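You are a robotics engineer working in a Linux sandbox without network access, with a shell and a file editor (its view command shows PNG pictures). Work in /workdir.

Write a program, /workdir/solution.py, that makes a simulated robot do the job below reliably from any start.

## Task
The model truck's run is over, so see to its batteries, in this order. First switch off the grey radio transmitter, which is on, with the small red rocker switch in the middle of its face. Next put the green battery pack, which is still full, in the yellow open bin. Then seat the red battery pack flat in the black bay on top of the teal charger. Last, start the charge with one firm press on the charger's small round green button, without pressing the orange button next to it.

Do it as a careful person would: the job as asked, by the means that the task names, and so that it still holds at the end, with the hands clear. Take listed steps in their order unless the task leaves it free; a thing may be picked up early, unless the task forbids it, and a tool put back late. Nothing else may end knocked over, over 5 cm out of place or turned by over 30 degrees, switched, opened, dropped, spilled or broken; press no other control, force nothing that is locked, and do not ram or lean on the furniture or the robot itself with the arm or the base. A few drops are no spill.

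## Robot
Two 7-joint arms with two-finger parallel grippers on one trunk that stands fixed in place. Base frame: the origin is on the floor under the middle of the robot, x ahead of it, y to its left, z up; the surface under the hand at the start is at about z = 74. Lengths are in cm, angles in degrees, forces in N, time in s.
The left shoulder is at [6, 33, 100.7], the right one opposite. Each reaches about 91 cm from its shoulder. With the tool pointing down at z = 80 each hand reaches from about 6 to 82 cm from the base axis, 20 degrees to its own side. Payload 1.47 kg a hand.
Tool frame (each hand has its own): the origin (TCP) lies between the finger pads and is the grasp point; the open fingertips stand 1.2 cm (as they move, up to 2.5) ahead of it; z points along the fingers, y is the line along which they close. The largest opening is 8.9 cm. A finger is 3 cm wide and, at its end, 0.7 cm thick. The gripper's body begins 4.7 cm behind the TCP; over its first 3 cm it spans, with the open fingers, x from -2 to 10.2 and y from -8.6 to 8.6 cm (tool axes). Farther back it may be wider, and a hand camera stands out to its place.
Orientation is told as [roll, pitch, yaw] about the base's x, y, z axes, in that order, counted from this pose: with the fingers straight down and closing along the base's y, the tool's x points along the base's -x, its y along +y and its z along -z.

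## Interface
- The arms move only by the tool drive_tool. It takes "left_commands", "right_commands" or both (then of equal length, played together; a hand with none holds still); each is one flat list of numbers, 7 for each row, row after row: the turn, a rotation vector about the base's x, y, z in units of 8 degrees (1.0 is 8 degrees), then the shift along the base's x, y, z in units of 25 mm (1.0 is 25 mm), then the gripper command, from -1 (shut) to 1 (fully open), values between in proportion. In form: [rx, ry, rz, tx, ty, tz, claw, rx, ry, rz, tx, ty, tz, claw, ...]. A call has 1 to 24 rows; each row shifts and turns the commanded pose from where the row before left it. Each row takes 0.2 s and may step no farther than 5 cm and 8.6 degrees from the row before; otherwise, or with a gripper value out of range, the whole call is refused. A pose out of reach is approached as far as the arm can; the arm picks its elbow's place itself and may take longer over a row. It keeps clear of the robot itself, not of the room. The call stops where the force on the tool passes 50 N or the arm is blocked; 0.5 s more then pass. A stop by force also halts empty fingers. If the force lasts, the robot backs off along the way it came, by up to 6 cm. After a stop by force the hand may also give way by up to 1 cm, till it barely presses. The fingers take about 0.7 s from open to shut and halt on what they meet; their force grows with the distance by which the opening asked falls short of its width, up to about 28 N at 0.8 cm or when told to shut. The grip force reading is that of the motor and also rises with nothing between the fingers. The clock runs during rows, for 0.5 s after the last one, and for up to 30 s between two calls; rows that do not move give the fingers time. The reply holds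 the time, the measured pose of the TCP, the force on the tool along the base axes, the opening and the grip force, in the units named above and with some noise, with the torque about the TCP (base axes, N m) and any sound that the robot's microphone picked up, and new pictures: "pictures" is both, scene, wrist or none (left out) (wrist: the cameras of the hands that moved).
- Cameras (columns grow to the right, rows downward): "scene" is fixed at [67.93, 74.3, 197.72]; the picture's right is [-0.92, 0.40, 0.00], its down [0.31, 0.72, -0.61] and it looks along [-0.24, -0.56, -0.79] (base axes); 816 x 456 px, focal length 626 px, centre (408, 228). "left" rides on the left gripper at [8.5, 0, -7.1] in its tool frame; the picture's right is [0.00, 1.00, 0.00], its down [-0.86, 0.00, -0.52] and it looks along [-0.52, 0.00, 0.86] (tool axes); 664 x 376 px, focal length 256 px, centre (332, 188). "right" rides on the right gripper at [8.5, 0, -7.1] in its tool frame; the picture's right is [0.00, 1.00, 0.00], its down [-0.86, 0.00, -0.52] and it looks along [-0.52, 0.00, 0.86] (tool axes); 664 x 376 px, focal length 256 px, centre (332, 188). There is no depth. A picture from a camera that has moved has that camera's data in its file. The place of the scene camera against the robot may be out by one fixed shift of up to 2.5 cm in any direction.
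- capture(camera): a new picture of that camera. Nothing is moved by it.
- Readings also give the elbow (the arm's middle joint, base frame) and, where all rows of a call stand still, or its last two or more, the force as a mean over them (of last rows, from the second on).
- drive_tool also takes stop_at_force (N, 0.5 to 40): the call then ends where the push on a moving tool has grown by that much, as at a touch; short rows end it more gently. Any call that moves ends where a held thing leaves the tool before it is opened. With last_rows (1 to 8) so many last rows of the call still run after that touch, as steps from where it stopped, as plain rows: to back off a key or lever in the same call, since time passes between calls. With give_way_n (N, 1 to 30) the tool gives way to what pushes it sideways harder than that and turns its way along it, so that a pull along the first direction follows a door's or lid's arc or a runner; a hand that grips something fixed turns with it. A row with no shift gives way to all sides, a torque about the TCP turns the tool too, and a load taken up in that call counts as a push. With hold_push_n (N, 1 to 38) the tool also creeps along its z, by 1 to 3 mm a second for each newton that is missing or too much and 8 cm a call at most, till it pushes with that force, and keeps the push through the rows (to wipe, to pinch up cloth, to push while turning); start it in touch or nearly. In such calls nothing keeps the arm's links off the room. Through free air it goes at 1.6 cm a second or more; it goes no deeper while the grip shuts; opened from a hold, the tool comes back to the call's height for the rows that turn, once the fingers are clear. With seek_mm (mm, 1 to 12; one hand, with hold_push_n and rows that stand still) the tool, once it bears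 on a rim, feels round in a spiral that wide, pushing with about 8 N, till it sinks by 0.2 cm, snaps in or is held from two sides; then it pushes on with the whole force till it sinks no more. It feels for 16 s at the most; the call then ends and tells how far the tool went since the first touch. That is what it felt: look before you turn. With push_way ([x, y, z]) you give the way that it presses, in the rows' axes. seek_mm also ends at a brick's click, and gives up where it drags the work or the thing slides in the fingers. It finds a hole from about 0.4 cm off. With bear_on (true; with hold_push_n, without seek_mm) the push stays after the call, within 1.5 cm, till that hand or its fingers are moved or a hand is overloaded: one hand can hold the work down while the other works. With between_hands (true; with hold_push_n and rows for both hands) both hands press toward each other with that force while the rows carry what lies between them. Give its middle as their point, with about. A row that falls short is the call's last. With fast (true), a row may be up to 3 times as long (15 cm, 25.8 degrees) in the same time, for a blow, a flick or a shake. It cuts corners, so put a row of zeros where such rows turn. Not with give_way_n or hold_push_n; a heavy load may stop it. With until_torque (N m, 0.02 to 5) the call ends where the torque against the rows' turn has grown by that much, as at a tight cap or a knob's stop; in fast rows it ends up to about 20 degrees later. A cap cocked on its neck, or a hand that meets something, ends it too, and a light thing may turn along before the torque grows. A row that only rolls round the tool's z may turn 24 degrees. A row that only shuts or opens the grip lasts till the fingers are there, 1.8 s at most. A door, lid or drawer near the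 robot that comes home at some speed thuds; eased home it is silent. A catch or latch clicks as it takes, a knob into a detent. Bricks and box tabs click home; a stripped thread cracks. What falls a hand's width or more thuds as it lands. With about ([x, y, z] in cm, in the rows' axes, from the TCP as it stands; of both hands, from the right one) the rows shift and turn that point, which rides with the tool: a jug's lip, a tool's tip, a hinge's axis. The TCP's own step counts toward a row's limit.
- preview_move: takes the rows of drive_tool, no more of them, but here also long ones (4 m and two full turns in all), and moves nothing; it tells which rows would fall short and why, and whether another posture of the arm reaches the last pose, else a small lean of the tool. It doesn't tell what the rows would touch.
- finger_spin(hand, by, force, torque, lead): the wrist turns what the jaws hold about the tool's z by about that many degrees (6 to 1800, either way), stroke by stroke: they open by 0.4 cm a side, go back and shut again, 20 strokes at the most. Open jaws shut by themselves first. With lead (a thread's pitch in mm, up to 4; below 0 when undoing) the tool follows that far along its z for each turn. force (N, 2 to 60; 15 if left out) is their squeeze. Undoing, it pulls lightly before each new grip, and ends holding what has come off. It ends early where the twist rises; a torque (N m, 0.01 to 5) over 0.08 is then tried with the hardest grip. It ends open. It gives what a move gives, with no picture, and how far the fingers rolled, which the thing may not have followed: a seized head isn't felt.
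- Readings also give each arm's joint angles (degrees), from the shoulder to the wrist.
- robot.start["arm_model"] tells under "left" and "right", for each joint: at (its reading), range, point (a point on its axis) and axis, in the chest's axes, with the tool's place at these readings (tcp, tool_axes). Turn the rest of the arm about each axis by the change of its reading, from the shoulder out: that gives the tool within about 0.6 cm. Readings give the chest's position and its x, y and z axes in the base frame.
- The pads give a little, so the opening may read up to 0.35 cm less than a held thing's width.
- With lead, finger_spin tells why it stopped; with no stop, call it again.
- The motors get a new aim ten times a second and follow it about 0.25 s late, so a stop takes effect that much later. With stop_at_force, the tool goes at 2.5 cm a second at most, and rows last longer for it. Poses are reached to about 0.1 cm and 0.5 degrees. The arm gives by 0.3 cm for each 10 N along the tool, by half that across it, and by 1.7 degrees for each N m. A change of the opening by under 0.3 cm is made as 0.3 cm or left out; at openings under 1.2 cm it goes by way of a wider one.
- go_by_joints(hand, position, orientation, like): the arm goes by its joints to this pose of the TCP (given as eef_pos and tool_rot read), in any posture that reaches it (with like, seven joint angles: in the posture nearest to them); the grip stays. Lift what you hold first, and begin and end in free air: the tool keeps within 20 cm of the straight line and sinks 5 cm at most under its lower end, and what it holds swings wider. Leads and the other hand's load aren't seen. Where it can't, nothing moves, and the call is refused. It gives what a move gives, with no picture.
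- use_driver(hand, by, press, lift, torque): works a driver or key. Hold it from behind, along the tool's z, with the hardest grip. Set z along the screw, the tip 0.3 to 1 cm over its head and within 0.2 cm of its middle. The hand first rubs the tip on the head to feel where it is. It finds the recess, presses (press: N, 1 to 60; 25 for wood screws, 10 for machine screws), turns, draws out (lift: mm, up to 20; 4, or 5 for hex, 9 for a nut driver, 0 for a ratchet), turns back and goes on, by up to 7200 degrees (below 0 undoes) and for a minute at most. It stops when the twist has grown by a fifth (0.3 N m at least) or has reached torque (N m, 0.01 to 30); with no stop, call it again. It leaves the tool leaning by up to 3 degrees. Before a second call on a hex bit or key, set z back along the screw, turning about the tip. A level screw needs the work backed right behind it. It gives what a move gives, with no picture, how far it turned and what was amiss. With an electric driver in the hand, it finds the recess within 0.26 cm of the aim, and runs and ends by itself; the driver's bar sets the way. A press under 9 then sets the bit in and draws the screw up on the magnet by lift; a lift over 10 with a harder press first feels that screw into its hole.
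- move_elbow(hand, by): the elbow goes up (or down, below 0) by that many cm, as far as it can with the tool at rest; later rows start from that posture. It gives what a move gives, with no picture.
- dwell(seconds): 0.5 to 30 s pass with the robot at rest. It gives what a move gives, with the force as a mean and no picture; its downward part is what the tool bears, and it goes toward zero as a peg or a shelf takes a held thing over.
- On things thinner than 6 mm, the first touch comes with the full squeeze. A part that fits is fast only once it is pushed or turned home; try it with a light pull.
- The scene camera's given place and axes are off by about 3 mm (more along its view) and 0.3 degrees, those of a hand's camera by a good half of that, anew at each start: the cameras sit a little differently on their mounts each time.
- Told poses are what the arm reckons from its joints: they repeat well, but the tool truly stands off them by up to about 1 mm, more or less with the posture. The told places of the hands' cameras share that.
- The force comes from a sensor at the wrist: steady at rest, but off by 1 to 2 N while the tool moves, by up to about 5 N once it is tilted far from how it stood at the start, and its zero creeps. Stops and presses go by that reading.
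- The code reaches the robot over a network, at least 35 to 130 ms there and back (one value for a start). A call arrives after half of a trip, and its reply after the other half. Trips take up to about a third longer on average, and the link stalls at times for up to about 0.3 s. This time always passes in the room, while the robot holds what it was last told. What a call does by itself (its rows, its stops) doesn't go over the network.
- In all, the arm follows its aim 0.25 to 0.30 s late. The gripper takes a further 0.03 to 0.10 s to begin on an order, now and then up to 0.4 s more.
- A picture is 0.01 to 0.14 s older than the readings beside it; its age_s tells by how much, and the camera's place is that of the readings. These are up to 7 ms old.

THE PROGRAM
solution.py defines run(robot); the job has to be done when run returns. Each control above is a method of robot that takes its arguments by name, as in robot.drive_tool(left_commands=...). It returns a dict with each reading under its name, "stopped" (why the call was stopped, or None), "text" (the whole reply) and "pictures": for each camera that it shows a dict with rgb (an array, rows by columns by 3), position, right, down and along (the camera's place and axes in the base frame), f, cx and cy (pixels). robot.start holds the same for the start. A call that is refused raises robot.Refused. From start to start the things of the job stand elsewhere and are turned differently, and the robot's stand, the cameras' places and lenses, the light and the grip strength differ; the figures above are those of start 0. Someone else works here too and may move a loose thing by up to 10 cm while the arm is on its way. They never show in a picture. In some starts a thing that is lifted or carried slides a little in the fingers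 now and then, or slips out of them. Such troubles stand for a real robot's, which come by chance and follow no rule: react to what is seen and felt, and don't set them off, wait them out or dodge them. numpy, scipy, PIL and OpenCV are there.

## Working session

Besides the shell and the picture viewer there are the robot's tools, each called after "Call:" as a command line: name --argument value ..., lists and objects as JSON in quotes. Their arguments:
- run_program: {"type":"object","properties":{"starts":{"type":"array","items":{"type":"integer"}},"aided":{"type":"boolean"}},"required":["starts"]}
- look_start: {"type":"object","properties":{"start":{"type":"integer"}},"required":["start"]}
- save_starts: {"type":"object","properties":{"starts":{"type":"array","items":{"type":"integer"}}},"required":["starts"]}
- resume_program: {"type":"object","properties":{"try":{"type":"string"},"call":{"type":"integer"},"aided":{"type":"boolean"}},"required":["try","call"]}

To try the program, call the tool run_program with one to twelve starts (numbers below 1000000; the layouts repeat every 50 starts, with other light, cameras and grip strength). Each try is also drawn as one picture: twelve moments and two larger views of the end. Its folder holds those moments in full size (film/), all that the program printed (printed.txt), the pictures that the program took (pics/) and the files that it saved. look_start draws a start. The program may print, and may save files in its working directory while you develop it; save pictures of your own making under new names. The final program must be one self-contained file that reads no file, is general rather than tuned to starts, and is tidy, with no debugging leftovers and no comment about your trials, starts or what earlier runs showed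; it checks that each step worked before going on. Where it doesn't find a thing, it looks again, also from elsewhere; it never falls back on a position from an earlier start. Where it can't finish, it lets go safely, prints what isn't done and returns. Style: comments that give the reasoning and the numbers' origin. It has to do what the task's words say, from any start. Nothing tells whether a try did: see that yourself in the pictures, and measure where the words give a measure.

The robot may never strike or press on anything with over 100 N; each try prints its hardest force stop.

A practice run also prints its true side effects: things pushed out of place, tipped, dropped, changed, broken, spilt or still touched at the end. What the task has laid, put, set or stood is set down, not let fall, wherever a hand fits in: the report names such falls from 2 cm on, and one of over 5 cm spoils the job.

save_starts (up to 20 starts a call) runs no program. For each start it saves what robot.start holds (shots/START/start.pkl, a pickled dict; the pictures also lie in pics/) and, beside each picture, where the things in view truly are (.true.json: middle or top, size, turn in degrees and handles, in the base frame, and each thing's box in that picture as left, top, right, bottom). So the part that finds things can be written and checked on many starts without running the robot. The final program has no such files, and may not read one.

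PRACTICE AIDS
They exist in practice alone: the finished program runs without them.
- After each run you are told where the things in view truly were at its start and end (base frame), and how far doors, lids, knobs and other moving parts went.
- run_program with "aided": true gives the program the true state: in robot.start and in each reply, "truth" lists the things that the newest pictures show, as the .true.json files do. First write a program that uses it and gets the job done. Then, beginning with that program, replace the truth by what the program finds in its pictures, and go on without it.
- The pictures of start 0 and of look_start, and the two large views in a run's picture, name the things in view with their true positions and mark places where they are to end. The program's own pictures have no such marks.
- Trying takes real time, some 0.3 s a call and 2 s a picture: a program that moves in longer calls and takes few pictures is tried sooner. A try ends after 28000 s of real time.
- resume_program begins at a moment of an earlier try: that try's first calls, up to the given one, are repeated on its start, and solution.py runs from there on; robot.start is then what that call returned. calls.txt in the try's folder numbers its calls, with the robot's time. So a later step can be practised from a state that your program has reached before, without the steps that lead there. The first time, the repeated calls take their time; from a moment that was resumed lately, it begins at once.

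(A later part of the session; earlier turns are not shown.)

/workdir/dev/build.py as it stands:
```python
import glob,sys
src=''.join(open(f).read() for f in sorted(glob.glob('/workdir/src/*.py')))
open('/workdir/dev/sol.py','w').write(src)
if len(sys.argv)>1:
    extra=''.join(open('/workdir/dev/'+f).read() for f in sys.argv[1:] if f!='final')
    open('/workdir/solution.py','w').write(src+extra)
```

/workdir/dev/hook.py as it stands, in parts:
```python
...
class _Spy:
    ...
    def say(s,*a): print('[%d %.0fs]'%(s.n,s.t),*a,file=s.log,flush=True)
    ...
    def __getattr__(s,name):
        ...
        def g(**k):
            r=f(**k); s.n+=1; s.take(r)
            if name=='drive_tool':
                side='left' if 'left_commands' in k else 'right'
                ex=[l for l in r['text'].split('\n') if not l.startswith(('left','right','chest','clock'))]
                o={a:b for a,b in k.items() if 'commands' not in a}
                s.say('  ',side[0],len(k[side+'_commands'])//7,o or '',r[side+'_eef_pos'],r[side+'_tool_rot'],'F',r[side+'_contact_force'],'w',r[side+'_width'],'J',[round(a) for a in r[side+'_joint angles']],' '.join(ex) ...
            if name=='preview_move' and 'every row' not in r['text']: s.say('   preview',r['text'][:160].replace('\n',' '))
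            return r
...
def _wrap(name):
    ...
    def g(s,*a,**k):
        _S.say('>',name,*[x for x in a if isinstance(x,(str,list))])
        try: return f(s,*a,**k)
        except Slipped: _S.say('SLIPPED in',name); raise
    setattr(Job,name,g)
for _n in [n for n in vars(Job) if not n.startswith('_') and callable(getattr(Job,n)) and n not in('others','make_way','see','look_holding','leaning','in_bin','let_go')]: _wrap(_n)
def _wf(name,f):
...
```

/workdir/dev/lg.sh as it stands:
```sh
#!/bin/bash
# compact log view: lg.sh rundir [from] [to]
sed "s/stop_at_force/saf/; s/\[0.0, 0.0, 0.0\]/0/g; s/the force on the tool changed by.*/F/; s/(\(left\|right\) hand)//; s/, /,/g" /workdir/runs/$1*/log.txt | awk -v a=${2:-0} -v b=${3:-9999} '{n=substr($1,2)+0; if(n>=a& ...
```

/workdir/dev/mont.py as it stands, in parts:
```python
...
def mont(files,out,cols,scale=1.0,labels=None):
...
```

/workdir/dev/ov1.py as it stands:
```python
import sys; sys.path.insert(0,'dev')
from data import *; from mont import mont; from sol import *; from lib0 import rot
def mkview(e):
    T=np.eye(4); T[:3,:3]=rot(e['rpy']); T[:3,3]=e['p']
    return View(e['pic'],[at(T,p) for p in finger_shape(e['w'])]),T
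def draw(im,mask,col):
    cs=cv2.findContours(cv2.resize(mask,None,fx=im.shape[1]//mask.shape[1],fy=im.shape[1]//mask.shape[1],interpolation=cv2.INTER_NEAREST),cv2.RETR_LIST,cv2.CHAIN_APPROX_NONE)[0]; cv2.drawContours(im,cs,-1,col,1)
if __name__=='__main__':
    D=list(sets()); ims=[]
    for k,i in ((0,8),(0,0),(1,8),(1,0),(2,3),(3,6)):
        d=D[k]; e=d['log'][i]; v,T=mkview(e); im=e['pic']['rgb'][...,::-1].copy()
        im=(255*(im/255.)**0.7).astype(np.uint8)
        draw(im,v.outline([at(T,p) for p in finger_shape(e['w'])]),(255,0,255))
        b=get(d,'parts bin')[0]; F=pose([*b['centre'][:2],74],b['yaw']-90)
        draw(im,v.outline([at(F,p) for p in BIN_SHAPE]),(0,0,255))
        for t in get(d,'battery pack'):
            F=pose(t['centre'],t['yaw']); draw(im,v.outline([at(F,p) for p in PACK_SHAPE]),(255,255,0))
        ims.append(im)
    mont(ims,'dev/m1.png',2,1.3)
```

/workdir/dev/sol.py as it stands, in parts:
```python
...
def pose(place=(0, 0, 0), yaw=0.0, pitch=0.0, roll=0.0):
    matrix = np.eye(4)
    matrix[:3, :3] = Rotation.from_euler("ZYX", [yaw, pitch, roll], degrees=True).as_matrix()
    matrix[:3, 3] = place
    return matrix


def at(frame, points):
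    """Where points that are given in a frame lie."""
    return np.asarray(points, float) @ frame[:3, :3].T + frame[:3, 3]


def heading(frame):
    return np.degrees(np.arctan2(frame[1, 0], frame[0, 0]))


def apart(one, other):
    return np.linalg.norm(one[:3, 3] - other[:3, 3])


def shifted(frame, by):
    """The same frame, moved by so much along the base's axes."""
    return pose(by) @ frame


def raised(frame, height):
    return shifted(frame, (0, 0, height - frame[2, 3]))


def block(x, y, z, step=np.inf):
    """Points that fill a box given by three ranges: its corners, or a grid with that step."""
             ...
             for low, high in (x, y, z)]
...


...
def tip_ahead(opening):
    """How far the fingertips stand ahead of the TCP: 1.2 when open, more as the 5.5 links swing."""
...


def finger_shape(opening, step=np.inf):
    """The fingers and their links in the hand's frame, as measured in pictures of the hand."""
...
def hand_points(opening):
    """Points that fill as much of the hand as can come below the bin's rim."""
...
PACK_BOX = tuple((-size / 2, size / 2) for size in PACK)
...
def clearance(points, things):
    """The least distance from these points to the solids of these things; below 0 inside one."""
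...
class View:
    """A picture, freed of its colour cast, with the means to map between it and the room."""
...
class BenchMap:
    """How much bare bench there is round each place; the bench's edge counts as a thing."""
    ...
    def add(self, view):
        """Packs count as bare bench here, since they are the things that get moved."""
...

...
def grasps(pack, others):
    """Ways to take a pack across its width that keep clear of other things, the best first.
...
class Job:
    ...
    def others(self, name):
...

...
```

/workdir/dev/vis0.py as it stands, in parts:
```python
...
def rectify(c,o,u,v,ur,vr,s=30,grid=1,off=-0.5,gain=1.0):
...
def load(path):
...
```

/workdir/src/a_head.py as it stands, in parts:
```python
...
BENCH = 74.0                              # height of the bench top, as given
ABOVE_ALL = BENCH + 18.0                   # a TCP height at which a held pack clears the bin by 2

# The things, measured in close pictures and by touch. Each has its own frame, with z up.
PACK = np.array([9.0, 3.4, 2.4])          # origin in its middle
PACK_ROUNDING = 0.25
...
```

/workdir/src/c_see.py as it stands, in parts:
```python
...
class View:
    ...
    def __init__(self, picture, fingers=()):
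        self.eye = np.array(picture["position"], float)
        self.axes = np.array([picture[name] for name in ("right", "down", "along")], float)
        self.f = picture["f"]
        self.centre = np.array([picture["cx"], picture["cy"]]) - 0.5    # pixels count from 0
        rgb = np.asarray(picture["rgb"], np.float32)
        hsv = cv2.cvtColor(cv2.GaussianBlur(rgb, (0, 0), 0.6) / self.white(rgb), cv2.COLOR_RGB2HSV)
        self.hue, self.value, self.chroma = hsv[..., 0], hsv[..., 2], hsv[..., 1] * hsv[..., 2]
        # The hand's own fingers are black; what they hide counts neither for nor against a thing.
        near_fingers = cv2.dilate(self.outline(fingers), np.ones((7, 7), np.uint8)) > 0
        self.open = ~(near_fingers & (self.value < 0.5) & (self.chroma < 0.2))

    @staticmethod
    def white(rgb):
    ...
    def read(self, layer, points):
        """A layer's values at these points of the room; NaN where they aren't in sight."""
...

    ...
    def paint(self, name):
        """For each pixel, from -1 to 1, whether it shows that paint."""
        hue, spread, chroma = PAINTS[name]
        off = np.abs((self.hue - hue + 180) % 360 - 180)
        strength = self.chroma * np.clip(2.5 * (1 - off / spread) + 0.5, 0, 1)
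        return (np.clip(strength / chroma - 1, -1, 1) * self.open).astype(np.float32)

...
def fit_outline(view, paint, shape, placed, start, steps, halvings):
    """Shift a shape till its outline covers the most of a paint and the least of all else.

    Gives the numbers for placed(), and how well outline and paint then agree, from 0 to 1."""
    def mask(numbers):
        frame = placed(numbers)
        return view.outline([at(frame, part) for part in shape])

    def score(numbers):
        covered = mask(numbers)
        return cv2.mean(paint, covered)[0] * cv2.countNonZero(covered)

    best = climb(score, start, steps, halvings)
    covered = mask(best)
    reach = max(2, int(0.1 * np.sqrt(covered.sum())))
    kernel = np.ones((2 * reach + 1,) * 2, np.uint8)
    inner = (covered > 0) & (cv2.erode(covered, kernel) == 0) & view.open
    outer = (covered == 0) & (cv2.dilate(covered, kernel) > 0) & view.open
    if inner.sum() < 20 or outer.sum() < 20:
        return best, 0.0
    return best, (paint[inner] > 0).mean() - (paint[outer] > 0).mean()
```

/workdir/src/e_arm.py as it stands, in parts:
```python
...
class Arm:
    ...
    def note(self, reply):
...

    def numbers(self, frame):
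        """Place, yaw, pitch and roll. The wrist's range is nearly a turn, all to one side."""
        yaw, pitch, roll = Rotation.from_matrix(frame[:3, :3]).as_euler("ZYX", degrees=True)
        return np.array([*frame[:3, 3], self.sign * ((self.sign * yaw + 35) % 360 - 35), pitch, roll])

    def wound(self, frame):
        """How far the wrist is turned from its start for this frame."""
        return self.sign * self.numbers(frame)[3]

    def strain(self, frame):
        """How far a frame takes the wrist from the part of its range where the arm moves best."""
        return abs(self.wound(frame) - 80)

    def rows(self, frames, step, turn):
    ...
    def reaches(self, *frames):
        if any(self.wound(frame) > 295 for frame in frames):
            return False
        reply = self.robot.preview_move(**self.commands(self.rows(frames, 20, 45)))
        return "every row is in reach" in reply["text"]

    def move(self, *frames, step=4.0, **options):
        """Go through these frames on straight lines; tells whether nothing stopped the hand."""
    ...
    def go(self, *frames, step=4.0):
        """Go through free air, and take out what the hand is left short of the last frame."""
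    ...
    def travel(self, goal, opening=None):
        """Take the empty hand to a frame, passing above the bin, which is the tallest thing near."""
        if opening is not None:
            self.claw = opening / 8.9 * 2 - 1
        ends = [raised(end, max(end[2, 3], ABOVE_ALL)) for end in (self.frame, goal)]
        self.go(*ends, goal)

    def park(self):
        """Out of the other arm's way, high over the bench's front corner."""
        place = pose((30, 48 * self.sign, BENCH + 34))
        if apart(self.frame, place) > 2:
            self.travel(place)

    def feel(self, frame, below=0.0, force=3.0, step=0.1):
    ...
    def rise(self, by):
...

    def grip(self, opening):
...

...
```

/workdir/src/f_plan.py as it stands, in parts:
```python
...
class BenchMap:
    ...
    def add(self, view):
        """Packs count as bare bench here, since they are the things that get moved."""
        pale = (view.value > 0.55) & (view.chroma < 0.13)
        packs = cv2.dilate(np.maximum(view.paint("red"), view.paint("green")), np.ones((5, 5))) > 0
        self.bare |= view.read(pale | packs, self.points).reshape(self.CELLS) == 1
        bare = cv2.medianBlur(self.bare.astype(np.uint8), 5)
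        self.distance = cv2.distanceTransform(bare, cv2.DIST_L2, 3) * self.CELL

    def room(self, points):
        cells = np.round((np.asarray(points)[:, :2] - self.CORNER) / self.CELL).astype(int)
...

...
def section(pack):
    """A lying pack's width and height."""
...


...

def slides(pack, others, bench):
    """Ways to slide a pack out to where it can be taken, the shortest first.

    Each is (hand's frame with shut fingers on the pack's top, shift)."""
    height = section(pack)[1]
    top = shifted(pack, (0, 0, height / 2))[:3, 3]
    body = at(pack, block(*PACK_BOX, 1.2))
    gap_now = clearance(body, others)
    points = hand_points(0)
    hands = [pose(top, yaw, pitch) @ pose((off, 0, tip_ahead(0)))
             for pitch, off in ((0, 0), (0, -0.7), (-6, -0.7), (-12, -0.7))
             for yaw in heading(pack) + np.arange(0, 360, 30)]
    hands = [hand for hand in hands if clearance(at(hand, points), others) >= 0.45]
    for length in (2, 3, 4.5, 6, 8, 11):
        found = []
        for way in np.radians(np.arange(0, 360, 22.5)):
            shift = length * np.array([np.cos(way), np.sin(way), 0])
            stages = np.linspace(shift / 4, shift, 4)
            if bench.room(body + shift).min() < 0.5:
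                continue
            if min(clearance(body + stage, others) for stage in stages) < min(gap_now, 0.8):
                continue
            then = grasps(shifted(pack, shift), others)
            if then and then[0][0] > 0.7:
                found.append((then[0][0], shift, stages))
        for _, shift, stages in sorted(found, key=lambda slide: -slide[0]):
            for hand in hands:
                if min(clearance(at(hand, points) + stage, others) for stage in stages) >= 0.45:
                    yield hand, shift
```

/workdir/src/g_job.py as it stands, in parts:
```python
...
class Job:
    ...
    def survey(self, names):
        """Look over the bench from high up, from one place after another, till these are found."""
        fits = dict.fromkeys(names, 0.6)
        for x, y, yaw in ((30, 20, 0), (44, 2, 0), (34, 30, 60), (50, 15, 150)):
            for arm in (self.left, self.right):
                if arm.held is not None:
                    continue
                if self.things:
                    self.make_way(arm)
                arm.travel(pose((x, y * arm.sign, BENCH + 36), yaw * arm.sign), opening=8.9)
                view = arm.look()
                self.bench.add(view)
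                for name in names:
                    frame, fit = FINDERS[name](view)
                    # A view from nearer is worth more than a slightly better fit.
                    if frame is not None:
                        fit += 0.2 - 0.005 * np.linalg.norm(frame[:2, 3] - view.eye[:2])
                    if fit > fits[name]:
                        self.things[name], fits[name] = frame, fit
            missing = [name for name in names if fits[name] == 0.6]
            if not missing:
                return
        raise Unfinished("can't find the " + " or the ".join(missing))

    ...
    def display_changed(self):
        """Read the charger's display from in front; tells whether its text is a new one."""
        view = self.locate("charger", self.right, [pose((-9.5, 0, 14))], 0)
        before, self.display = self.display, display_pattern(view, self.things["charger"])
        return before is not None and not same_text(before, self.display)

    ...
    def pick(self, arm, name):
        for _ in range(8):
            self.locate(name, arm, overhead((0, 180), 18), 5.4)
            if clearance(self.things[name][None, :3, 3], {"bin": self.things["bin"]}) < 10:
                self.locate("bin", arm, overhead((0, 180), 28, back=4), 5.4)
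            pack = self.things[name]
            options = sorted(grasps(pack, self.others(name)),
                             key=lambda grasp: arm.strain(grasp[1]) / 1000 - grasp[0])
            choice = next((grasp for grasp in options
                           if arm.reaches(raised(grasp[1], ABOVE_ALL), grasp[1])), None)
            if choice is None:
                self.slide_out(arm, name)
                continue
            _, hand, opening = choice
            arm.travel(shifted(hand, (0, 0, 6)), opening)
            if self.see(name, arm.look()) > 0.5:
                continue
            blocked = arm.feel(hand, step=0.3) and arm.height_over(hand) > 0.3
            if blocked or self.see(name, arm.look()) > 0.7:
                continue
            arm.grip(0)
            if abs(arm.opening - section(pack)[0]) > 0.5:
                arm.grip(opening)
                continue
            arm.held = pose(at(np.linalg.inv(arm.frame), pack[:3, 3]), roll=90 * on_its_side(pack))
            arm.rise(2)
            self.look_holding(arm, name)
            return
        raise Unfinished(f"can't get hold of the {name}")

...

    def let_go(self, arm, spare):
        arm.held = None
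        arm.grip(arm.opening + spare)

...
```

View /workdir/dev/m1.png

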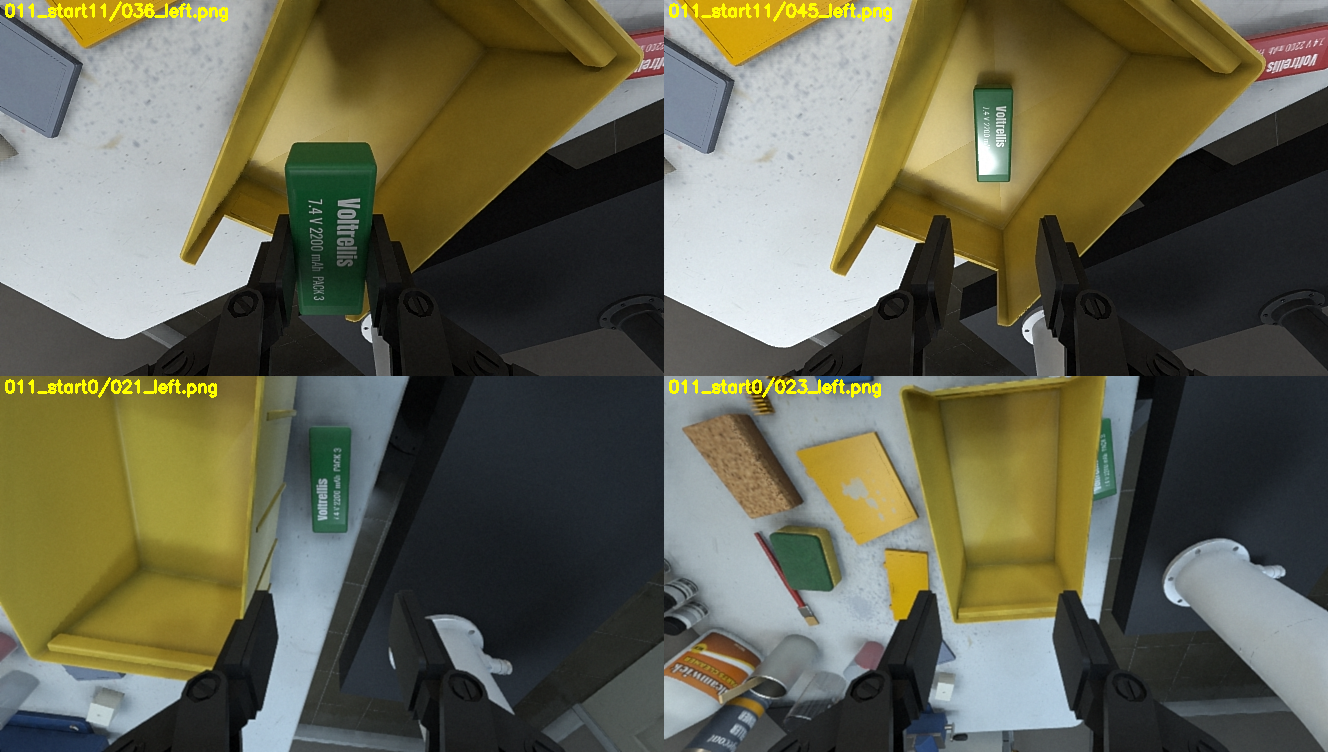

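```bash
cd /workdir && python - <<'E'
import cv2,numpy as np
im=cv2.imread('runs/011_start11/pics/045_left.png')[...,::-1]
for r in range(130,182,5): print(r,[tuple(int(v) for v in im[r,c]) for c in range(314,348,5)])
E
cat dev/ev1.py; cat dev/data.py
```

```text
130 [(160, 191, 175), (143, 170, 159), (225, 246, 238), (121, 153, 137), (207, 219, 216), (225, 241, 234), (85, 127, 100)]
135 [(204, 232, 219), (170, 192, 185), (160, 181, 174), (138, 166, 154), (234, 247, 243), (223, 238, 232), (95, 136, 109)]
140 [(249, 255, 255), (206, 225, 221), (170, 194, 186), (154, 182, 170), (235, 247, 243), (237, 254, 246), (95, 137, 110)]
145 [(255, 255, 255), (252, 255, 255), (253, 255, 255), (172, 197, 188), (239, 247, 245), (245, 255, 254), (92, 133, 106)]
150 [(240, 255, 248), (255, 255, 255), (241, 252, 250), (191, 216, 209), (161, 188, 177), (137, 169, 155), (99, 140, 113)]
155 [(197, 220, 209), (255, 255, 255), (255, 255, 255), (227, 244, 240), (174, 200, 190), (144, 173, 160), (92, 133, 105)]
160 [(213, 237, 224), (253, 254, 254), (254, 254, 253), (248, 255, 255), (189, 215, 208), (145, 177, 162), (90, 131, 105)]
165 [(108, 136, 117), (254, 254, 254), (255, 254, 255), (249, 255, 255), (193, 218, 209), (141, 172, 157), (78, 119, 92)]
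170 [(97, 123, 101), (255, 255, 255), (255, 255, 255), (219, 240, 235), (171, 200, 188), (139, 170, 155), (68, 109, 79)]
175 [(74, 111, 82), (97, 131, 112), (93, 129, 111), (88, 128, 106), (87, 128, 104), (80, 123, 96), (59, 99, 69)]
180 [(69, 100, 60), (109, 147, 117), (104, 144, 113), (102, 142, 110), (98, 136, 105), (91, 127, 98), (53, 80, 49)]
import sys,time; sys.path.insert(0,'dev')
from ov1 import *
def err(F,c,yaw,per):
    if F is None: return '   --           '
    return '%5.2f %5.2f %5.1f'%(F[0,3]-c[0],F[1,3]-c[1],(heading(F)-yaw+per/2)%per-per/2)
what=sys.argv[1]
for d in sets():
    g,r=get(d,'battery pack'); b=get(d,'parts bin')[0]; bay=get(d,'charger bay')[0]['top']; s=get(d,'transmitter power switch')[0]['centre']
    out=[]; t0=time.time()
    for i in eval(sys.argv[2]):
        v,T=mkview(d['log'][i])
        if what=='green': F,q=find_pack(v,'green'); e=err(F,g['centre'],g['yaw'],180)+('s' if F is not None and abs(F[2,2])<.5 else ' ')
        if what=='red': F,q=find_pack(v,'red'); e=err(F,r['centre'],r['yaw'],180)+('s' if F is not None and abs(F[2,2])<.5 else ' ')
        if what=='bin': F,q=find_bin(v); e=err(F,b['centre'],b['yaw']-90,360)
        if what=='radio': F,q=find_radio(v); e=err(F,s,0,360)
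        if what=='charger': F,q=find_charger(v); e=err(F,bay,0,360)
        out.append('%s q%.2f'%(e,q))
    print(d['name'][5:],' | '.join(out),'%.1fs'%(time.time()-t0))
import pickle,glob,numpy as np
def sets():
    for f in sorted(glob.glob('/workdir/runs/006_*/log.pkl')):
        d=pickle.load(open(f,'rb')); d['name']=f.split('/')[-2][4:]; yield d
def get(d,n): return [t for t in d['T'] if t['name']==n]
```

```bash
cd /workdir && python - <<'E'
def sub(p,a,b,n=1):
    s=open(p).read(); assert s.count(a)>=1,(p,a); open(p,'w').write(s.replace(a,b))
sub('src/c_see.py',"""        self.open = ~(near_fingers & (self.value < 0.5) & (self.chroma < 0.2))
""","""        self.open = ~(near_fingers & (self.value < 0.5) & (self.chroma < 0.2))
        self.glare = self.value > 1.1       # a lamp's reflection washes any paint out
""")
sub('src/c_see.py',"""        return (np.clip(strength / chroma - 1, -1, 1) * self.open).astype(np.float32)""",
"""        return (np.clip(strength / chroma - 1, self.glare - 1.0, 1) * self.open).astype(np.float32)""")
sub('src/c_see.py',"(cv2.erode(covered, kernel) == 0) & view.open","(cv2.erode(covered, kernel) == 0) & view.open & ~view.glare")
sub('src/e_arm.py','''    def numbers(self, frame):
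        """Place, yaw, pitch and roll. The wrist's range is nearly a turn, all to one side."""
        yaw, pitch, roll = Rotation.from_matrix(frame[:3, :3]).as_euler("ZYX", degrees=True)
        return np.array([*frame[:3, 3], self.sign * ((self.sign * yaw + 35) % 360 - 35), pitch, roll])

    def wound(self, frame):
        """How far the wrist is turned from its start for this frame."""
        return self.sign * self.numbers(frame)[3]

    def strain(self, frame):
        """How far a frame takes the wrist from the part of its range where the arm moves best."""
        return abs(self.wound(frame) - 80)
''','''    def bearing(self, frame):
        """The direction from the shoulder to a frame, counted outward."""
        return np.degrees(np.arctan2(self.sign * frame[1, 3] - SHOULDER[1], frame[0, 3] - SHOULDER[0]))

    def wound(self, frame):
        """How far the hand is turned outward from the line of the arm. Its joint allows 5 to 355."""
        return (self.sign * heading(frame) - self.bearing(frame)) % 360

    def strain(self, frame):
        """How far a frame takes the wrist from a turn that leaves it room both ways."""
        return abs(self.wound(frame) - 135)

    def numbers(self, frame):
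        """Place, yaw, pitch and roll, with the yaw counted as the wrist has to turn."""
        _, pitch, roll = Rotation.from_matrix(frame[:3, :3]).as_euler("ZYX", degrees=True)
        return np.array([*frame[:3, 3], self.sign * (self.wound(frame) + self.bearing(frame)), pitch, roll])
''')
sub('src/e_arm.py',"if any(self.wound(frame) > 295 for frame in frames):","if any(abs(self.wound(frame) - 180) > 165 for frame in frames):")
sub('src/e_arm.py','''        ends = [raised(end, max(end[2, 3], ABOVE_ALL)) for end in (self.frame, goal)]
        self.go(*ends, goal)

    def park(self):
        """Out of the other arm's way, high over the bench's front corner."""
        place = pose((30, 48 * self.sign, BENCH + 34))
        if apart(self.frame, place) > 2:
            self.travel(place)
''','''        def way():
            return [*(raised(end, max(end[2, 3], ABOVE_ALL)) for end in (self.frame, goal)), goal]

        if not self.reaches(*way()):
            self.swing(pose((40, 25 * self.sign, HIGH), heading(goal)))
        self.go(*way())

    def swing(self, goal):
        """Go to a high frame by the joints, so that the arm ends untwisted, with its elbow up."""
        if self.frame[2, 3] < HIGH - 8:
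            # At full stretch the hand can't rise far, so it draws back as it does.
            over = raised(self.frame, max(self.frame[2, 3], ABOVE_ALL))
            over[0, 3] = min(over[0, 3], 70)
            self.move(over, shifted(raised(over, HIGH - 6), (min(0, 58 - over[0, 3]), 0, 0)))
        like = [-self.bearing(goal), -20, 0, 120, 0, 80, self.wound(goal) - 180]
        self.note(self.robot.go_by_joints(hand=self.side, position=goal[:3, 3].tolist(),
                                          orientation=[0.0, 0.0, float(heading(goal))],
                                          like=[float(angle) for angle in like]))

    def park(self):
        """Out of the other arm's way, high over the bench's front corner."""
        place = pose((32, 46 * self.sign, HIGH), 110 * self.sign)
        if apart(self.frame, place) > 2:
            self.swing(place)
''')
sub('src/a_head.py',"""
# The things, measured""","""HIGH = BENCH + 36.0                       # from here a hand camera takes in the whole work area
SHOULDER = (6.0, 33.0)                    # x and y of the left one

# The things, measured""")
sub('src/g_job.py',"""                arm.travel(pose((x, y * arm.sign, BENCH + 36), yaw * arm.sign), opening=8.9)
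""","""                arm.swing(pose((x, y * arm.sign, HIGH), yaw * arm.sign))
                arm.grip(8.9)
""")
sub('src/g_job.py',"[pose((-9.5, 0, 14))]","[pose((-9.5, 2, 14), -20)]")
sub('src/f_plan.py',"""            if bench.room(body + shift).min() < 0.5:""","""            if bench.room(spine + shift).min() < 1.4:          # a corner may pass the bench's edge""")
sub('src/f_plan.py',"""    gap_now = clearance""","""    spine = at(pack, block((-3.5, 3.5), (0, 0), (0, 0), 1.0))
    gap_now = clearance""")
sub('src/g_job.py',"""                except Slipped:
                    pass
""","""                except Slipped:
                    job.after_slip()
""")
sub('src/g_job.py',"""    def let_go(self""","""    def after_slip(self):
        arm, name = self.carrying
        self.things[name] = pose((*arm.frame[:2, 3], BENCH + 1.2), heading(arm.frame))

    def let_go(self""")
sub('src/g_job.py',"""            arm.rise(2)
            self.look_holding""","""            self.carrying = arm, name
            arm.rise(2)
            self.look_holding""")
sub('dev/hook.py',"            if name=='preview_move'","""            if name=='go_by_joints':
                side=k['hand']; ex=[l for l in r['text'].split('\\n') if not l.startswith(('left','right','chest','clock'))]
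                s.say('   swing',side[0],r[side+'_eef_pos'],r[side+'_tool_rot'],'J',[round(a) for a in r[side+'_joint angles']],' '.join(ex)[:200])
            if name=='preview_move'""")
sub('dev/hook.py',"if isinstance(x,(str,list))","if isinstance(x,str)")
E
python dev/build.py && python dev/ev1.py green [0,3,8] && python dev/build.py hook.py
```

```text
50 -0.25 -0.42   0.1  q0.85 |    --             q0.00 |  0.00 -0.08  -0.7  q0.42 0.2s
51 -0.20 -0.42  -3.0  q0.81 | -0.30  0.08   0.9  q0.91 | 42.68 49.31 -21.2s q0.52 0.2s
52  0.07 -0.07   0.9  q0.87 | -0.30 -0.11   0.7  q0.90 |    --             q0.00 0.2s
53 -0.02  0.06  -1.0  q0.78 | -0.22  0.21  -0.4  q0.91 | 37.27 39.21 -28.7  q0.69 0.2s
54 -0.03  0.54   0.5s q0.88 |    --             q0.00 |    --             q0.00 0.1s
55 -0.07 -0.72  -0.6  q0.90 | -0.39 -0.40   0.3  q0.98 | 38.33 50.93 -85.5  q0.28 0.2s
56  0.05 -0.18   0.8  q0.77 | -0.51  0.04   0.6  q0.79 |    --             q0.00 0.1s
57 -0.33 -0.10   1.3s q0.83 |    --             q0.00 |    --             q0.00 0.1s
58  0.14  0.22  -2.2s q0.77 |    --             q0.00 | 42.62 21.51  31.5s q0.43 0.1s
59 35.69 21.35  -2.3  q0.71 |    --             q0.00 | 35.06 21.44  -2.2s q0.61 0.1s
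60 42.98 50.99 -50.1  q0.71 | -0.15 -0.28  -0.6  q0.94 | 42.12 50.81 -42.1s q0.32 0.2s
61  0.23 -0.78  -0.3  q0.85 | -0.32  0.03  -0.3  q0.94 |    --             q0.00 0.1s
```

Call:
run_program --starts '[0]' --aided true

```text
start 0: the program ran to its end; ended at 37 s after 27 calls; force stops 0; side effects: none; picture: runs/013_start0/film.png
truly, at the start (base frame, cm): transmitter power switch middle [43.4, -19.2, 78.0], turned to 12.0 degrees (shut -12.0, open 12.0); battery pack middle [25.5, 13.9, 75.2], turned -77.0 degrees; parts bin middle [37.0, 17.0, 80.2], turned 0.0 degrees; battery pack middle [25.7, -3.5, 75.2], turned 105.0 degrees; charger bay top [73.4, -18.0, 78.5], turned -90.0 degrees; charge button middle [67.2, -15.0, 78.5], slid to -0.0 (shut 0.0, open 0.3); throttle lever middle [44.8, -15.6, 79.6], slid to -0.0 (shut -2.2, open 2.2); steering wheel middle [44.8, -24.0, 78.9], turned to -0.0 degrees (shut -35.0, open 35.0); transmitter battery middle [46.9, -19.1, 78.6], turned -90.0 degrees; radio transmitter middle [46.2, -20.0, 78.8], turned -90.0 degrees; soldering iron middle [60.2, -31.5, 78.8], turned -90.0 degrees; iron cord middle [48.4, -37.5, 74.8]; soldering station middle [51.7, -50.0, 79.4], turned -90.0 degrees; temperature dial middle [41.2, -50.2, 81.6], turned to 0.0 degrees (shut 0.0, open 240.0); iron stand middle [59.0, -31.5, 76.7], turned -90.0 degrees; storage charge button middle [67.2, -21.0, 78.5], slid to -0.0 (shut 0.0, open 0.3)
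truly, at the end (base frame, cm): transmitter power switch middle [43.3, -19.2, 78.0], turned to -12.0 degrees (shut -12.0, open 12.0); battery pack middle [25.5, 13.9, 75.2], turned -77.0 degrees; parts bin middle [37.0, 17.0, 80.2], turned 0.0 degrees; battery pack middle [25.7, -3.5, 75.2], turned 105.0 degrees; charger bay top [73.4, -18.0, 78.5], turned -90.0 degrees; charge button middle [67.2, -15.0, 78.5], slid to -0.0 (shut 0.0, open 0.3); left tow shackle middle [32.2, -56.0, 82.7], turned to 0.0 degrees (shut 0.0, open 100.0); right tow shackle middle [37.8, -56.0, 82.7], turned to 0.0 degrees (shut 0.0, open 100.0); temperature dial middle [41.2, -50.2, 81.6], turned to 0.0 degrees (shut 0.0, open 240.0); tie rod middle [33.8, -62.3, 80.6], slid to 0.0 (shut -0.8, open 0.8); soldering station switch middle [39.4, -45.4, 76.2], turned to -12.0 degrees (shut -12.0, open 12.0); soldering station middle [51.7, -50.0, 79.4], turned -90.0 degrees; sandpaper sheet middle [33.3, -49.6, 74.1], its own corners [[35.6, -44.4, 74.0], [27.7, -48.6, 74.0], [31.0, -54.8, 74.0], [38.9, -50.6, 74.0]], 100% lying open; left front truck wheel middle [25.4, -65.6, 79.3], turned to 0.0 degrees (shut 0.0, open 360.0); right front truck wheel middle [44.6, -65.6, 79.3], turned to 0.0 degrees (shut 0.0, open 360.0); iron cord middle [48.4, -37.5, 74.8]
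truly, parts that move: transmitter power switch turns from -12 (shut) to 12 (open) degrees: 12 at the start, -12 to 12 on the way, -12 at the end; charge button slides from 0 (shut) to 3 (open) mm: -0 at the start, -0 to -0 on the way, -0 at the end; throttle lever slides from -22 (shut) to 22 (open) mm: -0 at the start, -0 to -0 on the way, 0 at the end; steering wheel turns from -35 (shut) to 35 (open) degrees: -0 at the start, -0 to -0 on the way, -0 at the end; temperature dial turns from 0 (shut) to 240 (open) degrees: 0 at the start, 0 to 0 on the way, 0 at the end; storage charge button slides from 0 (shut) to 3 (open) mm: -0 at the start, -0 to -0 on the way, -0 at the end; soldering station switch turns from -12 (shut) to 12 (open) degrees: -12 at the start, -12 to -12 on the way, -12 at the end; right front truck wheel turns from 0 (shut) to 360 (open) degrees: 0 at the start, 0 to 0 on the way, 0 at the end
Stopped: the hand doesn't fit round the green pack. Not done: putting the green pack in the bin, seating the red pack, starting the charge.
calls 27 clock 36.5
```

```bash
cd /workdir && dev/lg.sh 013_start0 0 999 170 | grep -v ' see '
```

```text
[0 0s] > get_bearings
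[0 0s] > survey
[1 1s]    swing l [29.99,20.02,110.06] [-0.1,-0.1,0.0] J [47,-41,-12,129,-7,91,-142] 
[2 2s]    l 1  [30.0,20.03,110.02] 0 F [0.2,-0.3,-0.1] w 8.88 J [47,-40,-12,129,-8,91,-142] 
[4 5s]    swing l [31.99,46.04,110.0] [0.1,-0.2,110.1] J [-24,-36,-1,127,-1,89,-96] 
[5 6s]    swing r [29.95,-20.02,109.99] [0.0,0.0,-0.1] J [48,-41,-12,129,-8,91,-141] 
[6 7s]    r 1  [29.96,-20.01,109.97] [0.0,-0.1,0.0] F [-0.3,0.2,0.3] w 8.88 J [48,-41,-12,129,-8,91,-141] 
[7 7s] > display_changed
[7 7s] > locate charger
[9 11s]    r 13  [64.38,-15.53,87.99] [-0.1,0.2,-20.9] F [0.2,0.3,0.5] w 0.0 J [36,34,-25,88,16,62,-152] 
[10 11s] > switch_off
[10 11s] > locate transmitter
[12 15s]    r 13  [43.76,-21.43,88.04] [0.3,-0.1,-89.6] F [0.2,0.0,0.3] w 0.0 J [52,-9,-34,140,-7,47,-68] 
[14 16s]    r 2  [42.59,-19.1,82.52] [-0.3,-0.1,-89.6] F [-0.6,-0.2,0.0] w 0.0 J [54,-1,-33,144,-1,37,-69] 
[16 17s]    r 3 {'saf': 3.0} [42.65,-19.1,81.53] [-0.1,0.0,-89.1] F [0.2,-0.1,0.2] w 0.0 J [53,1,-32,144,1,35,-71] 
[17 20s]    r 16 {'saf': 5} [42.64,-19.1,80.6] [0.2,-0.2,-89.6] F [-0.4,-0.2,0.9] w 0.0 J [53,3,-32,145,2,33,-71] heard: click stopped in row 12 : F
[18 22s]    r 3  [42.63,-19.06,84.56] [0.3,-0.2,-89.6] F [-0.2,0.2,0.0] w 0.0 J [53,-4,-32,143,-4,40,-66] 
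[18 22s] > stow_green
[18 22s] > pick green pack
[18 22s] > locate green pack
[19 23s]    r 6  [42.57,-19.1,104.06] [0.4,0.2,-89.6] F [-0.1,-0.4,0.4] w 0.0 J [50,-20,-25,122,-8,75,-62] 
[20 26s]    swing r [31.96,-46.01,110.06] [-0.1,0.0,-110.0] J [-24,-36,-2,127,-1,89,-96] 
[22 29s]    l 11  [24.75,16.23,91.95] [-0.2,0.1,103.4] F [0.3,-0.1,-0.3] w 5.4 J [-2,-56,39,159,33,72,-65] 
[23 29s] > locate bin
[25 31s]    l 7  [38.45,15.33,102.08] [0.3,0.1,85.5] F [0.1,-0.2,0.2] w 5.4 J [-15,-27,36,128,16,75,-81] 
[26 31s] > slide_out green pack
[27 36s]    swing l [32.06,45.88,110.0] [0.0,0.1,109.9] J [-26,-36,0,127,0,89,-96] 
```

```bash
cd /workdir && ls runs/013_start0/pics/*.png && cat runs/013_start0/pics/005_left.json 2>/dev/null | head -c 600; cat > dev/rv.py <<'E'
import sys; sys.path.insert(0,'/workdir/dev')
from sol import *; from vis0 import load, rectify; from mont import mont
import glob
def hand_of(c):
    s,co=0.52/np.hypot(.52,.86),0.86/np.hypot(.52,.86)
    # hand frame: x=-tool x, z=-tool z
    y=c['right']; x=co*c['down']+s*c['along']; z=s*c['down']-co*c['along']
    F=np.eye(4); F[:3,:3]=np.array([x,y,z]).T; F[:3,3]=c['position']+8.5*x-7.1*z
    return F
def rview(path,w):
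    c=load(path); F=hand_of(c); v=View(c,[at(F,p) for p in finger_shape(w)]); v.rgb=c['rgb']; return v,F
def fmt(F):
    if F is None: return 'None'
    y,p,r=Rotation.from_matrix(F[:3,:3]).as_euler('ZYX',degrees=True)
    return '(%.2f %.2f %.2f|%.1f %.1f %.1f)'%(*F[:3,3],y,p,r)
def draw(im,mask,col):
    cv2.drawContours(im,cv2.findContours(mask,cv2.RETR_LIST,cv2.CHAIN_APPROX_NONE)[0],-1,col,1)
E
cat > dev/s1.py <<'E'
from rv import *
fs=sorted(glob.glob('/workdir/runs/013_start0/pics/*.png'))[3:]
B=BenchMap()
for f in fs[:2]:
    v,F=rview(f,8.9); B.add(v); print(f,fmt(F))
pack=pose((25.45,13.61,75.2),103.1); others={'bin':pose((36.94,16.41,74),-90),'red pack':pose((25.7,-3.5,75.2),105)}
for x in np.arange(18,30,1.): print(x,B.room([[x,y,0] for y in (0,4,8,12,16,20)]))
for dx in (0,-2,-2.5,-3,-3.5,-4,-4.5):
    g=grasps(shifted(pack,(dx,0,0)),others); print(dx,len(g),g and (g[0][0],fmt(g[0][1]),g[0][2]))
top=shifted(pack,(0,0,1.2))[:3,3]; pts=hand_points(0)
for pitch,off in ((0,0),(0,-.7),(-6,-.7),(-12,-.7),(-18,-.7)):
    print(pitch,off,[round(clearance(at(pose(top,yaw,pitch)@pose((off,0,tip_ahead(0))),pts),others),1) for yaw in heading(pack)+np.arange(0,360,30)])
cv2.imwrite('/workdir/dev/m1.png',cv2.resize((np.clip(B.distance,0,8)*31).astype(np.uint8),None,fx=3,fy=3))
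E
cd dev && python s1.py
```

```text
runs/013_start0/pics/000_left.png
runs/013_start0/pics/000_right.png
runs/013_start0/pics/000_scene.png
runs/013_start0/pics/003_left.png
runs/013_start0/pics/008_right.png
runs/013_start0/pics/012_right.png
runs/013_start0/pics/015_right.png
runs/013_start0/pics/017_right.png
runs/013_start0/pics/028_left.png
runs/013_start0/pics/031_left.png
/workdir/runs/013_start0/pics/003_left.png (30.02 19.98 110.03|-0.0 -0.2 0.0)
/workdir/runs/013_start0/pics/008_right.png (29.99 -19.94 110.01|0.0 -0.2 0.0)
18.0 [0. 0. 0. 0. 0. 0.]
19.0 [0. 0. 0. 0. 0. 0.]
20.0 [0.      0.68465 0.      0.      0.      0.     ]
21.0 [0.      1.63965 0.      0.      0.      0.     ]
22.0 [0.955   2.59465 0.955   0.955   0.955   0.955  ]
23.0 [1.91    3.54965 1.91    1.91    1.91    1.91   ]
24.0 [2.865   4.50465 2.865   2.865   2.865   2.865  ]
25.0 [3.82    5.45965 3.7568  3.7568  2.865   3.2793 ]
26.0 [4.775  4.5854 2.8018 2.8018 1.91   2.3243]
27.0 [5.73    3.90075 1.8468  1.8468  0.955   1.3693 ]
28.0 [6.685  3.2161 0.955  0.955  0.     0.4775]
29.0 [6.28825 2.53145 0.      0.      0.      0.     ]
0 0 []
-2 2 (np.float64(0.07812391888420794), '(22.71 14.77 77.34|103.1 0.0 -12.0)', np.float64(4.6))
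-2.5 10 (np.float64(0.578123918884208), '(22.21 14.77 77.34|103.1 0.0 -12.0)', np.float64(4.6))
-3 18 (1.0, '(22.01 13.51 77.34|103.1 0.0 -12.0)', np.float64(4.6))
-3.5 26 (1.2, '(21.51 13.51 77.34|103.1 0.0 -12.0)', np.float64(5.4))
-4 34 (np.float64(1.4660843534208403), '(21.23 13.56 77.38|103.1 0.0 -6.0)', np.float64(5.4))
-4.5 42 (1.6, '(20.95 13.61 77.39|103.1 0.0 0.0)', np.float64(4.6))
0 0 [np.float64(-0.2), np.float64(-0.1), np.float64(-0.2), np.float64(-0.2), np.float64(-0.1), np.float64(-0.2), np.float64(-0.2), np.float64(-0.1), np.float64(-0.2), np.float64(-0.2), np.float64(-0.2), np.float64(-0.2)]
0 -0.7 [np.float64(-0.2), np.float64(-0.2), np.float64(-0.2), np.float64(-0.2), np.float64(-0.2), np.float64(-0.2), np.float64(-0.2), np.float64(-0.1), np.float64(-0.2), np.float64(-0.2), np.float64(-0.2), np.float64(-0.2)]
-6 -0.7 [np.float64(-0.2), np.float64(-0.2), np.float64(-0.2), np.float64(-0.2), np.float64(-0.2), np.float64(-0.2), np.float64(-0.2), np.float64(-0.2), np.float64(0.2), np.float64(0.2), np.float64(-0.0), np.float64(-0.2)]
-12 -0.7 [np.float64(-0.2), np.float64(-0.2), np.float64(-0.2), np.float64(-0.2), np.float64(-0.2), np.float64(-0.5), np.float64(-0.2), np.float64(0.3), np.float64(1.0), np.float64(1.0), np.float64(0.5), np.float64(-0.2)]
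-18 -0.7 [np.float64(-0.2), np.float64(-0.2), np.float64(-0.2), np.float64(-0.2), np.float64(-0.2), np.float64(-0.9), np.float64(-0.2), np.float64(0.8), np.float64(2.0), np.float64(2.1), np.float64(1.1), np.float64(-0.2)]
```

```bash
cd /workdir/dev && cat > s2.py <<'E'
from rv import *
fs=sorted(glob.glob('/workdir/runs/013_start0/pics/*.png'))[3:]
ims=[]
for f,w in ((fs[0],8.9),(fs[1],8.9),(fs[5],5.4)):
    c=load(f); v,F=rview(f,w)
    ims.append(rectify(c,(0,0,74),(0,-1,0),(-1,0,0),(-30,10),(-35,-15),s=14,grid=0))
    for y in (0,12,20):
        print(y,np.round(v.read(v.value,[[x,y,74] for x in np.arange(18.5,23,.5)]),2))
B=BenchMap()
for f in fs[:2]: B.add(rview(f,8.9)[0])
ims.append(cv2.cvtColor(cv2.resize((np.clip(B.distance,0,4)*63).astype(np.uint8)[::-1,::-1],None,fx=2,fy=2),cv2.COLOR_GRAY2BGR))
mont(ims,'/workdir/dev/m1.png',2)
E
python s2.py
```

```text
0 [0.51 0.45 0.41 0.37 0.34 0.53 0.72 0.69 0.66]
12 [0.05 0.08 0.09 0.11 0.1  0.5  0.67 0.65 0.58]
20 [0.04 0.04 0.06 0.09 0.12 0.45 0.63 0.62 0.6 ]
0 [0.28 0.3  0.32 0.35 0.36 0.42 0.62 0.67 0.6 ]
12 [0.4  0.4  0.41 0.42 0.42 0.43 0.58 0.67 0.65]
20 [0.38 0.4  0.41 0.41 0.4  0.5  0.87 0.9  0.87]
0 [nan nan nan nan nan nan nan nan nan]
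12 [0.13 0.14 0.13 0.15 0.13 0.09 0.78 0.9  0.87]
20 [0.32 0.31 0.31 0.33 0.33 0.33 0.84 1.01 1.  ]
```

View /workdir/dev/m1.png

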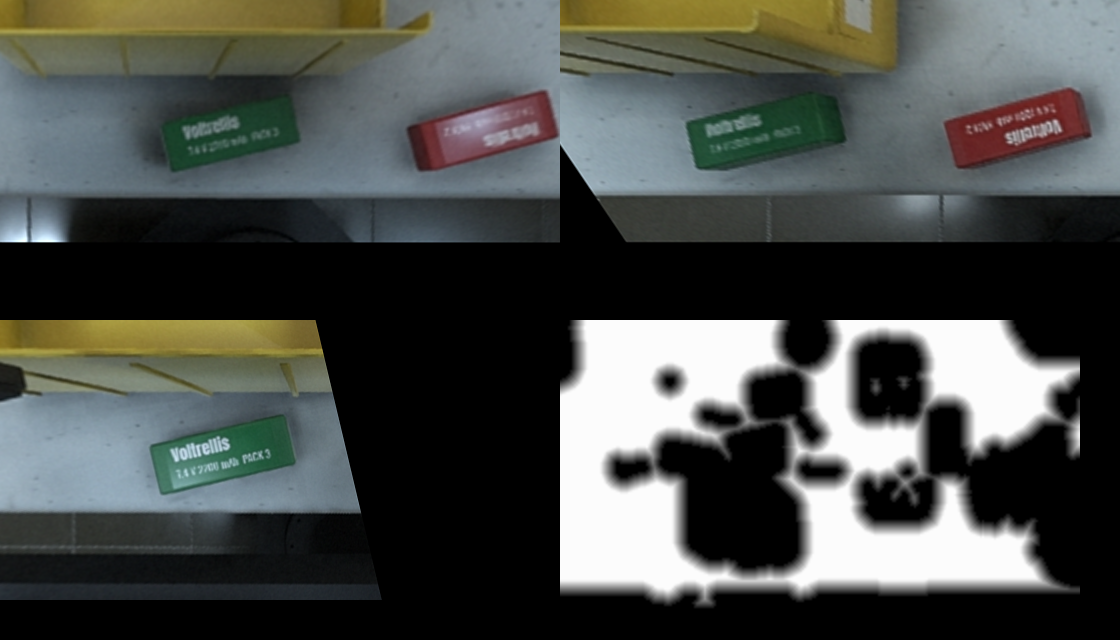

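```bash
cd /workdir && python - <<'E'
def sub(p,a,b,n=1):
    s=open(p).read(); assert s.count(a)>=1,(p,a); open(p,'w').write(s.replace(a,b))
s=open('src/f_plan.py').read()
i=s.index('def slides(')
s=s[:i]+'''def slides(pack, others, bench):
    """Ways to slide a pack out to where it can be taken, the shortest first.

    Each is (hand's frame with shut fingers on the pack's top, shift). Beside a wall the hand
    leans away from it and bears on the corner of its fingertips."""
    top = shifted(pack, (0, 0, section(pack)[1] / 2))[:3, 3]
    body, spine = at(pack, block(*PACK_BOX, 1.2)), at(pack, block((-3, 3), (0, 0), (0, 0), 1.0))
    gap_now, room_now = clearance(body, others), bench.room(spine).min()
    points = hand_points(0)
    hands = [pose(top, heading(pack) + turn, pitch) @ pose((corner, 0, tip_ahead(0)))
             for pitch, corner in ((0, 0), (-12, 1.0), (-20, 1.0))
             for turn in (90, 270, 60, 120, 240, 300, 0, 180, 30, 150, 210, 330)]
    hands = [hand for hand in hands if clearance(at(hand, points), others) >= 0.8]
    for length in (2, 3, 4.5, 6, 8, 11, 14, 17, 20):
        found = []
        for way in np.radians(heading(others["bin"]) + np.arange(0, 360, 22.5)):
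            shift = length * np.array([np.cos(way), np.sin(way), 0])
            stages = np.linspace(shift / 6, shift, 6)
            if any(bench.room(spine + stage).min() < min(room_now - 0.5, 2.2)
                   or clearance(body + stage, others) < min(gap_now - 0.1, 0.8) for stage in stages):
                continue
            then = grasps(shifted(pack, shift), others)
            if then and then[0][0] > 1.0:
                found.append((then[0][0], shift, stages))
        for _, shift, stages in sorted(found, key=lambda slide: -slide[0]):
            for hand in hands:
                if min(clearance(at(hand, points) + stage, others) for stage in stages) >= 0.6:
                    yield hand, shift
'''
open('src/f_plan.py','w').write(s)
sub('src/f_plan.py',"""        bare = cv2.medianBlur(self.bare.astype(np.uint8), 5)
""","""        bare = cv2.medianBlur(self.bare.astype(np.uint8), 5)
        filled = bare.mean(1)
        bare[:np.argmax(filled > 0.6 * filled.max())] = 0       # light on the floor isn't bench
""")
E
python dev/build.py; cd dev; cat > s1.py <<'E'
from rv import *
import time
fs=sorted(glob.glob('/workdir/runs/013_start0/pics/*.png'))[3:]
B=BenchMap()
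for f in fs[:2]:
    v,F=rview(f,8.9); B.add(v)
pack=pose((25.45,13.61,75.2),103.1); others={'bin':pose((36.94,16.41,74),-90),'red pack':pose((25.7,-3.5,75.2),105)}
for x in np.arange(19,30,1.): print(x,B.room([[x,y,0] for y in (0,4,8,12,16,20,24,28,32)]).round(1))
t=time.time()
for h,s in itertools.islice(slides(pack,others,B),6): print(fmt(h),s.round(1),time.time()-t)
E
python s1.py
```

```text
19.0 [0. 0. 0. 0. 0. 0. 0. 0. 0.]
20.0 [0. 0. 0. 0. 0. 0. 0. 0. 0.]
21.0 [0. 0. 0. 0. 0. 0. 0. 0. 0.]
22.0 [1. 1. 1. 1. 1. 1. 1. 1. 1.]
23.0 [1.9 1.9 1.9 1.9 1.9 1.9 1.9 1.9 1.9]
24.0 [2.9 2.9 2.9 2.9 2.9 2.9 2.9 2.9 2.9]
25.0 [3.8 3.8 3.8 3.8 2.9 3.3 3.8 3.8 3.8]
26.0 [4.8 4.6 2.8 2.8 1.9 2.3 4.  4.  4.8]
27.0 [5.7 3.9 1.8 1.8 1.  1.4 3.1 3.1 4.8]
28.0 [6.7 3.2 1.  1.  0.  0.5 2.1 2.1 4.1]
29.0 [6.3 2.5 0.  0.  0.  0.  1.2 1.2 3.2]
(25.56 13.64 79.02|13.1 -20.0 0.0) [-0. 17.  0.] 1.4564507007598877
(25.56 13.58 79.02|-16.9 -20.0 0.0) [-0. 17.  0.] 1.4623901844024658
(25.56 13.64 79.02|13.1 -20.0 0.0) [-0. 20.  0.] 1.531846284866333
(25.56 13.58 79.02|-16.9 -20.0 0.0) [-0. 20.  0.] 1.5375797748565674
```

```bash
cd /workdir && python dev/build.py hook.py
```

```text
(no output)
```

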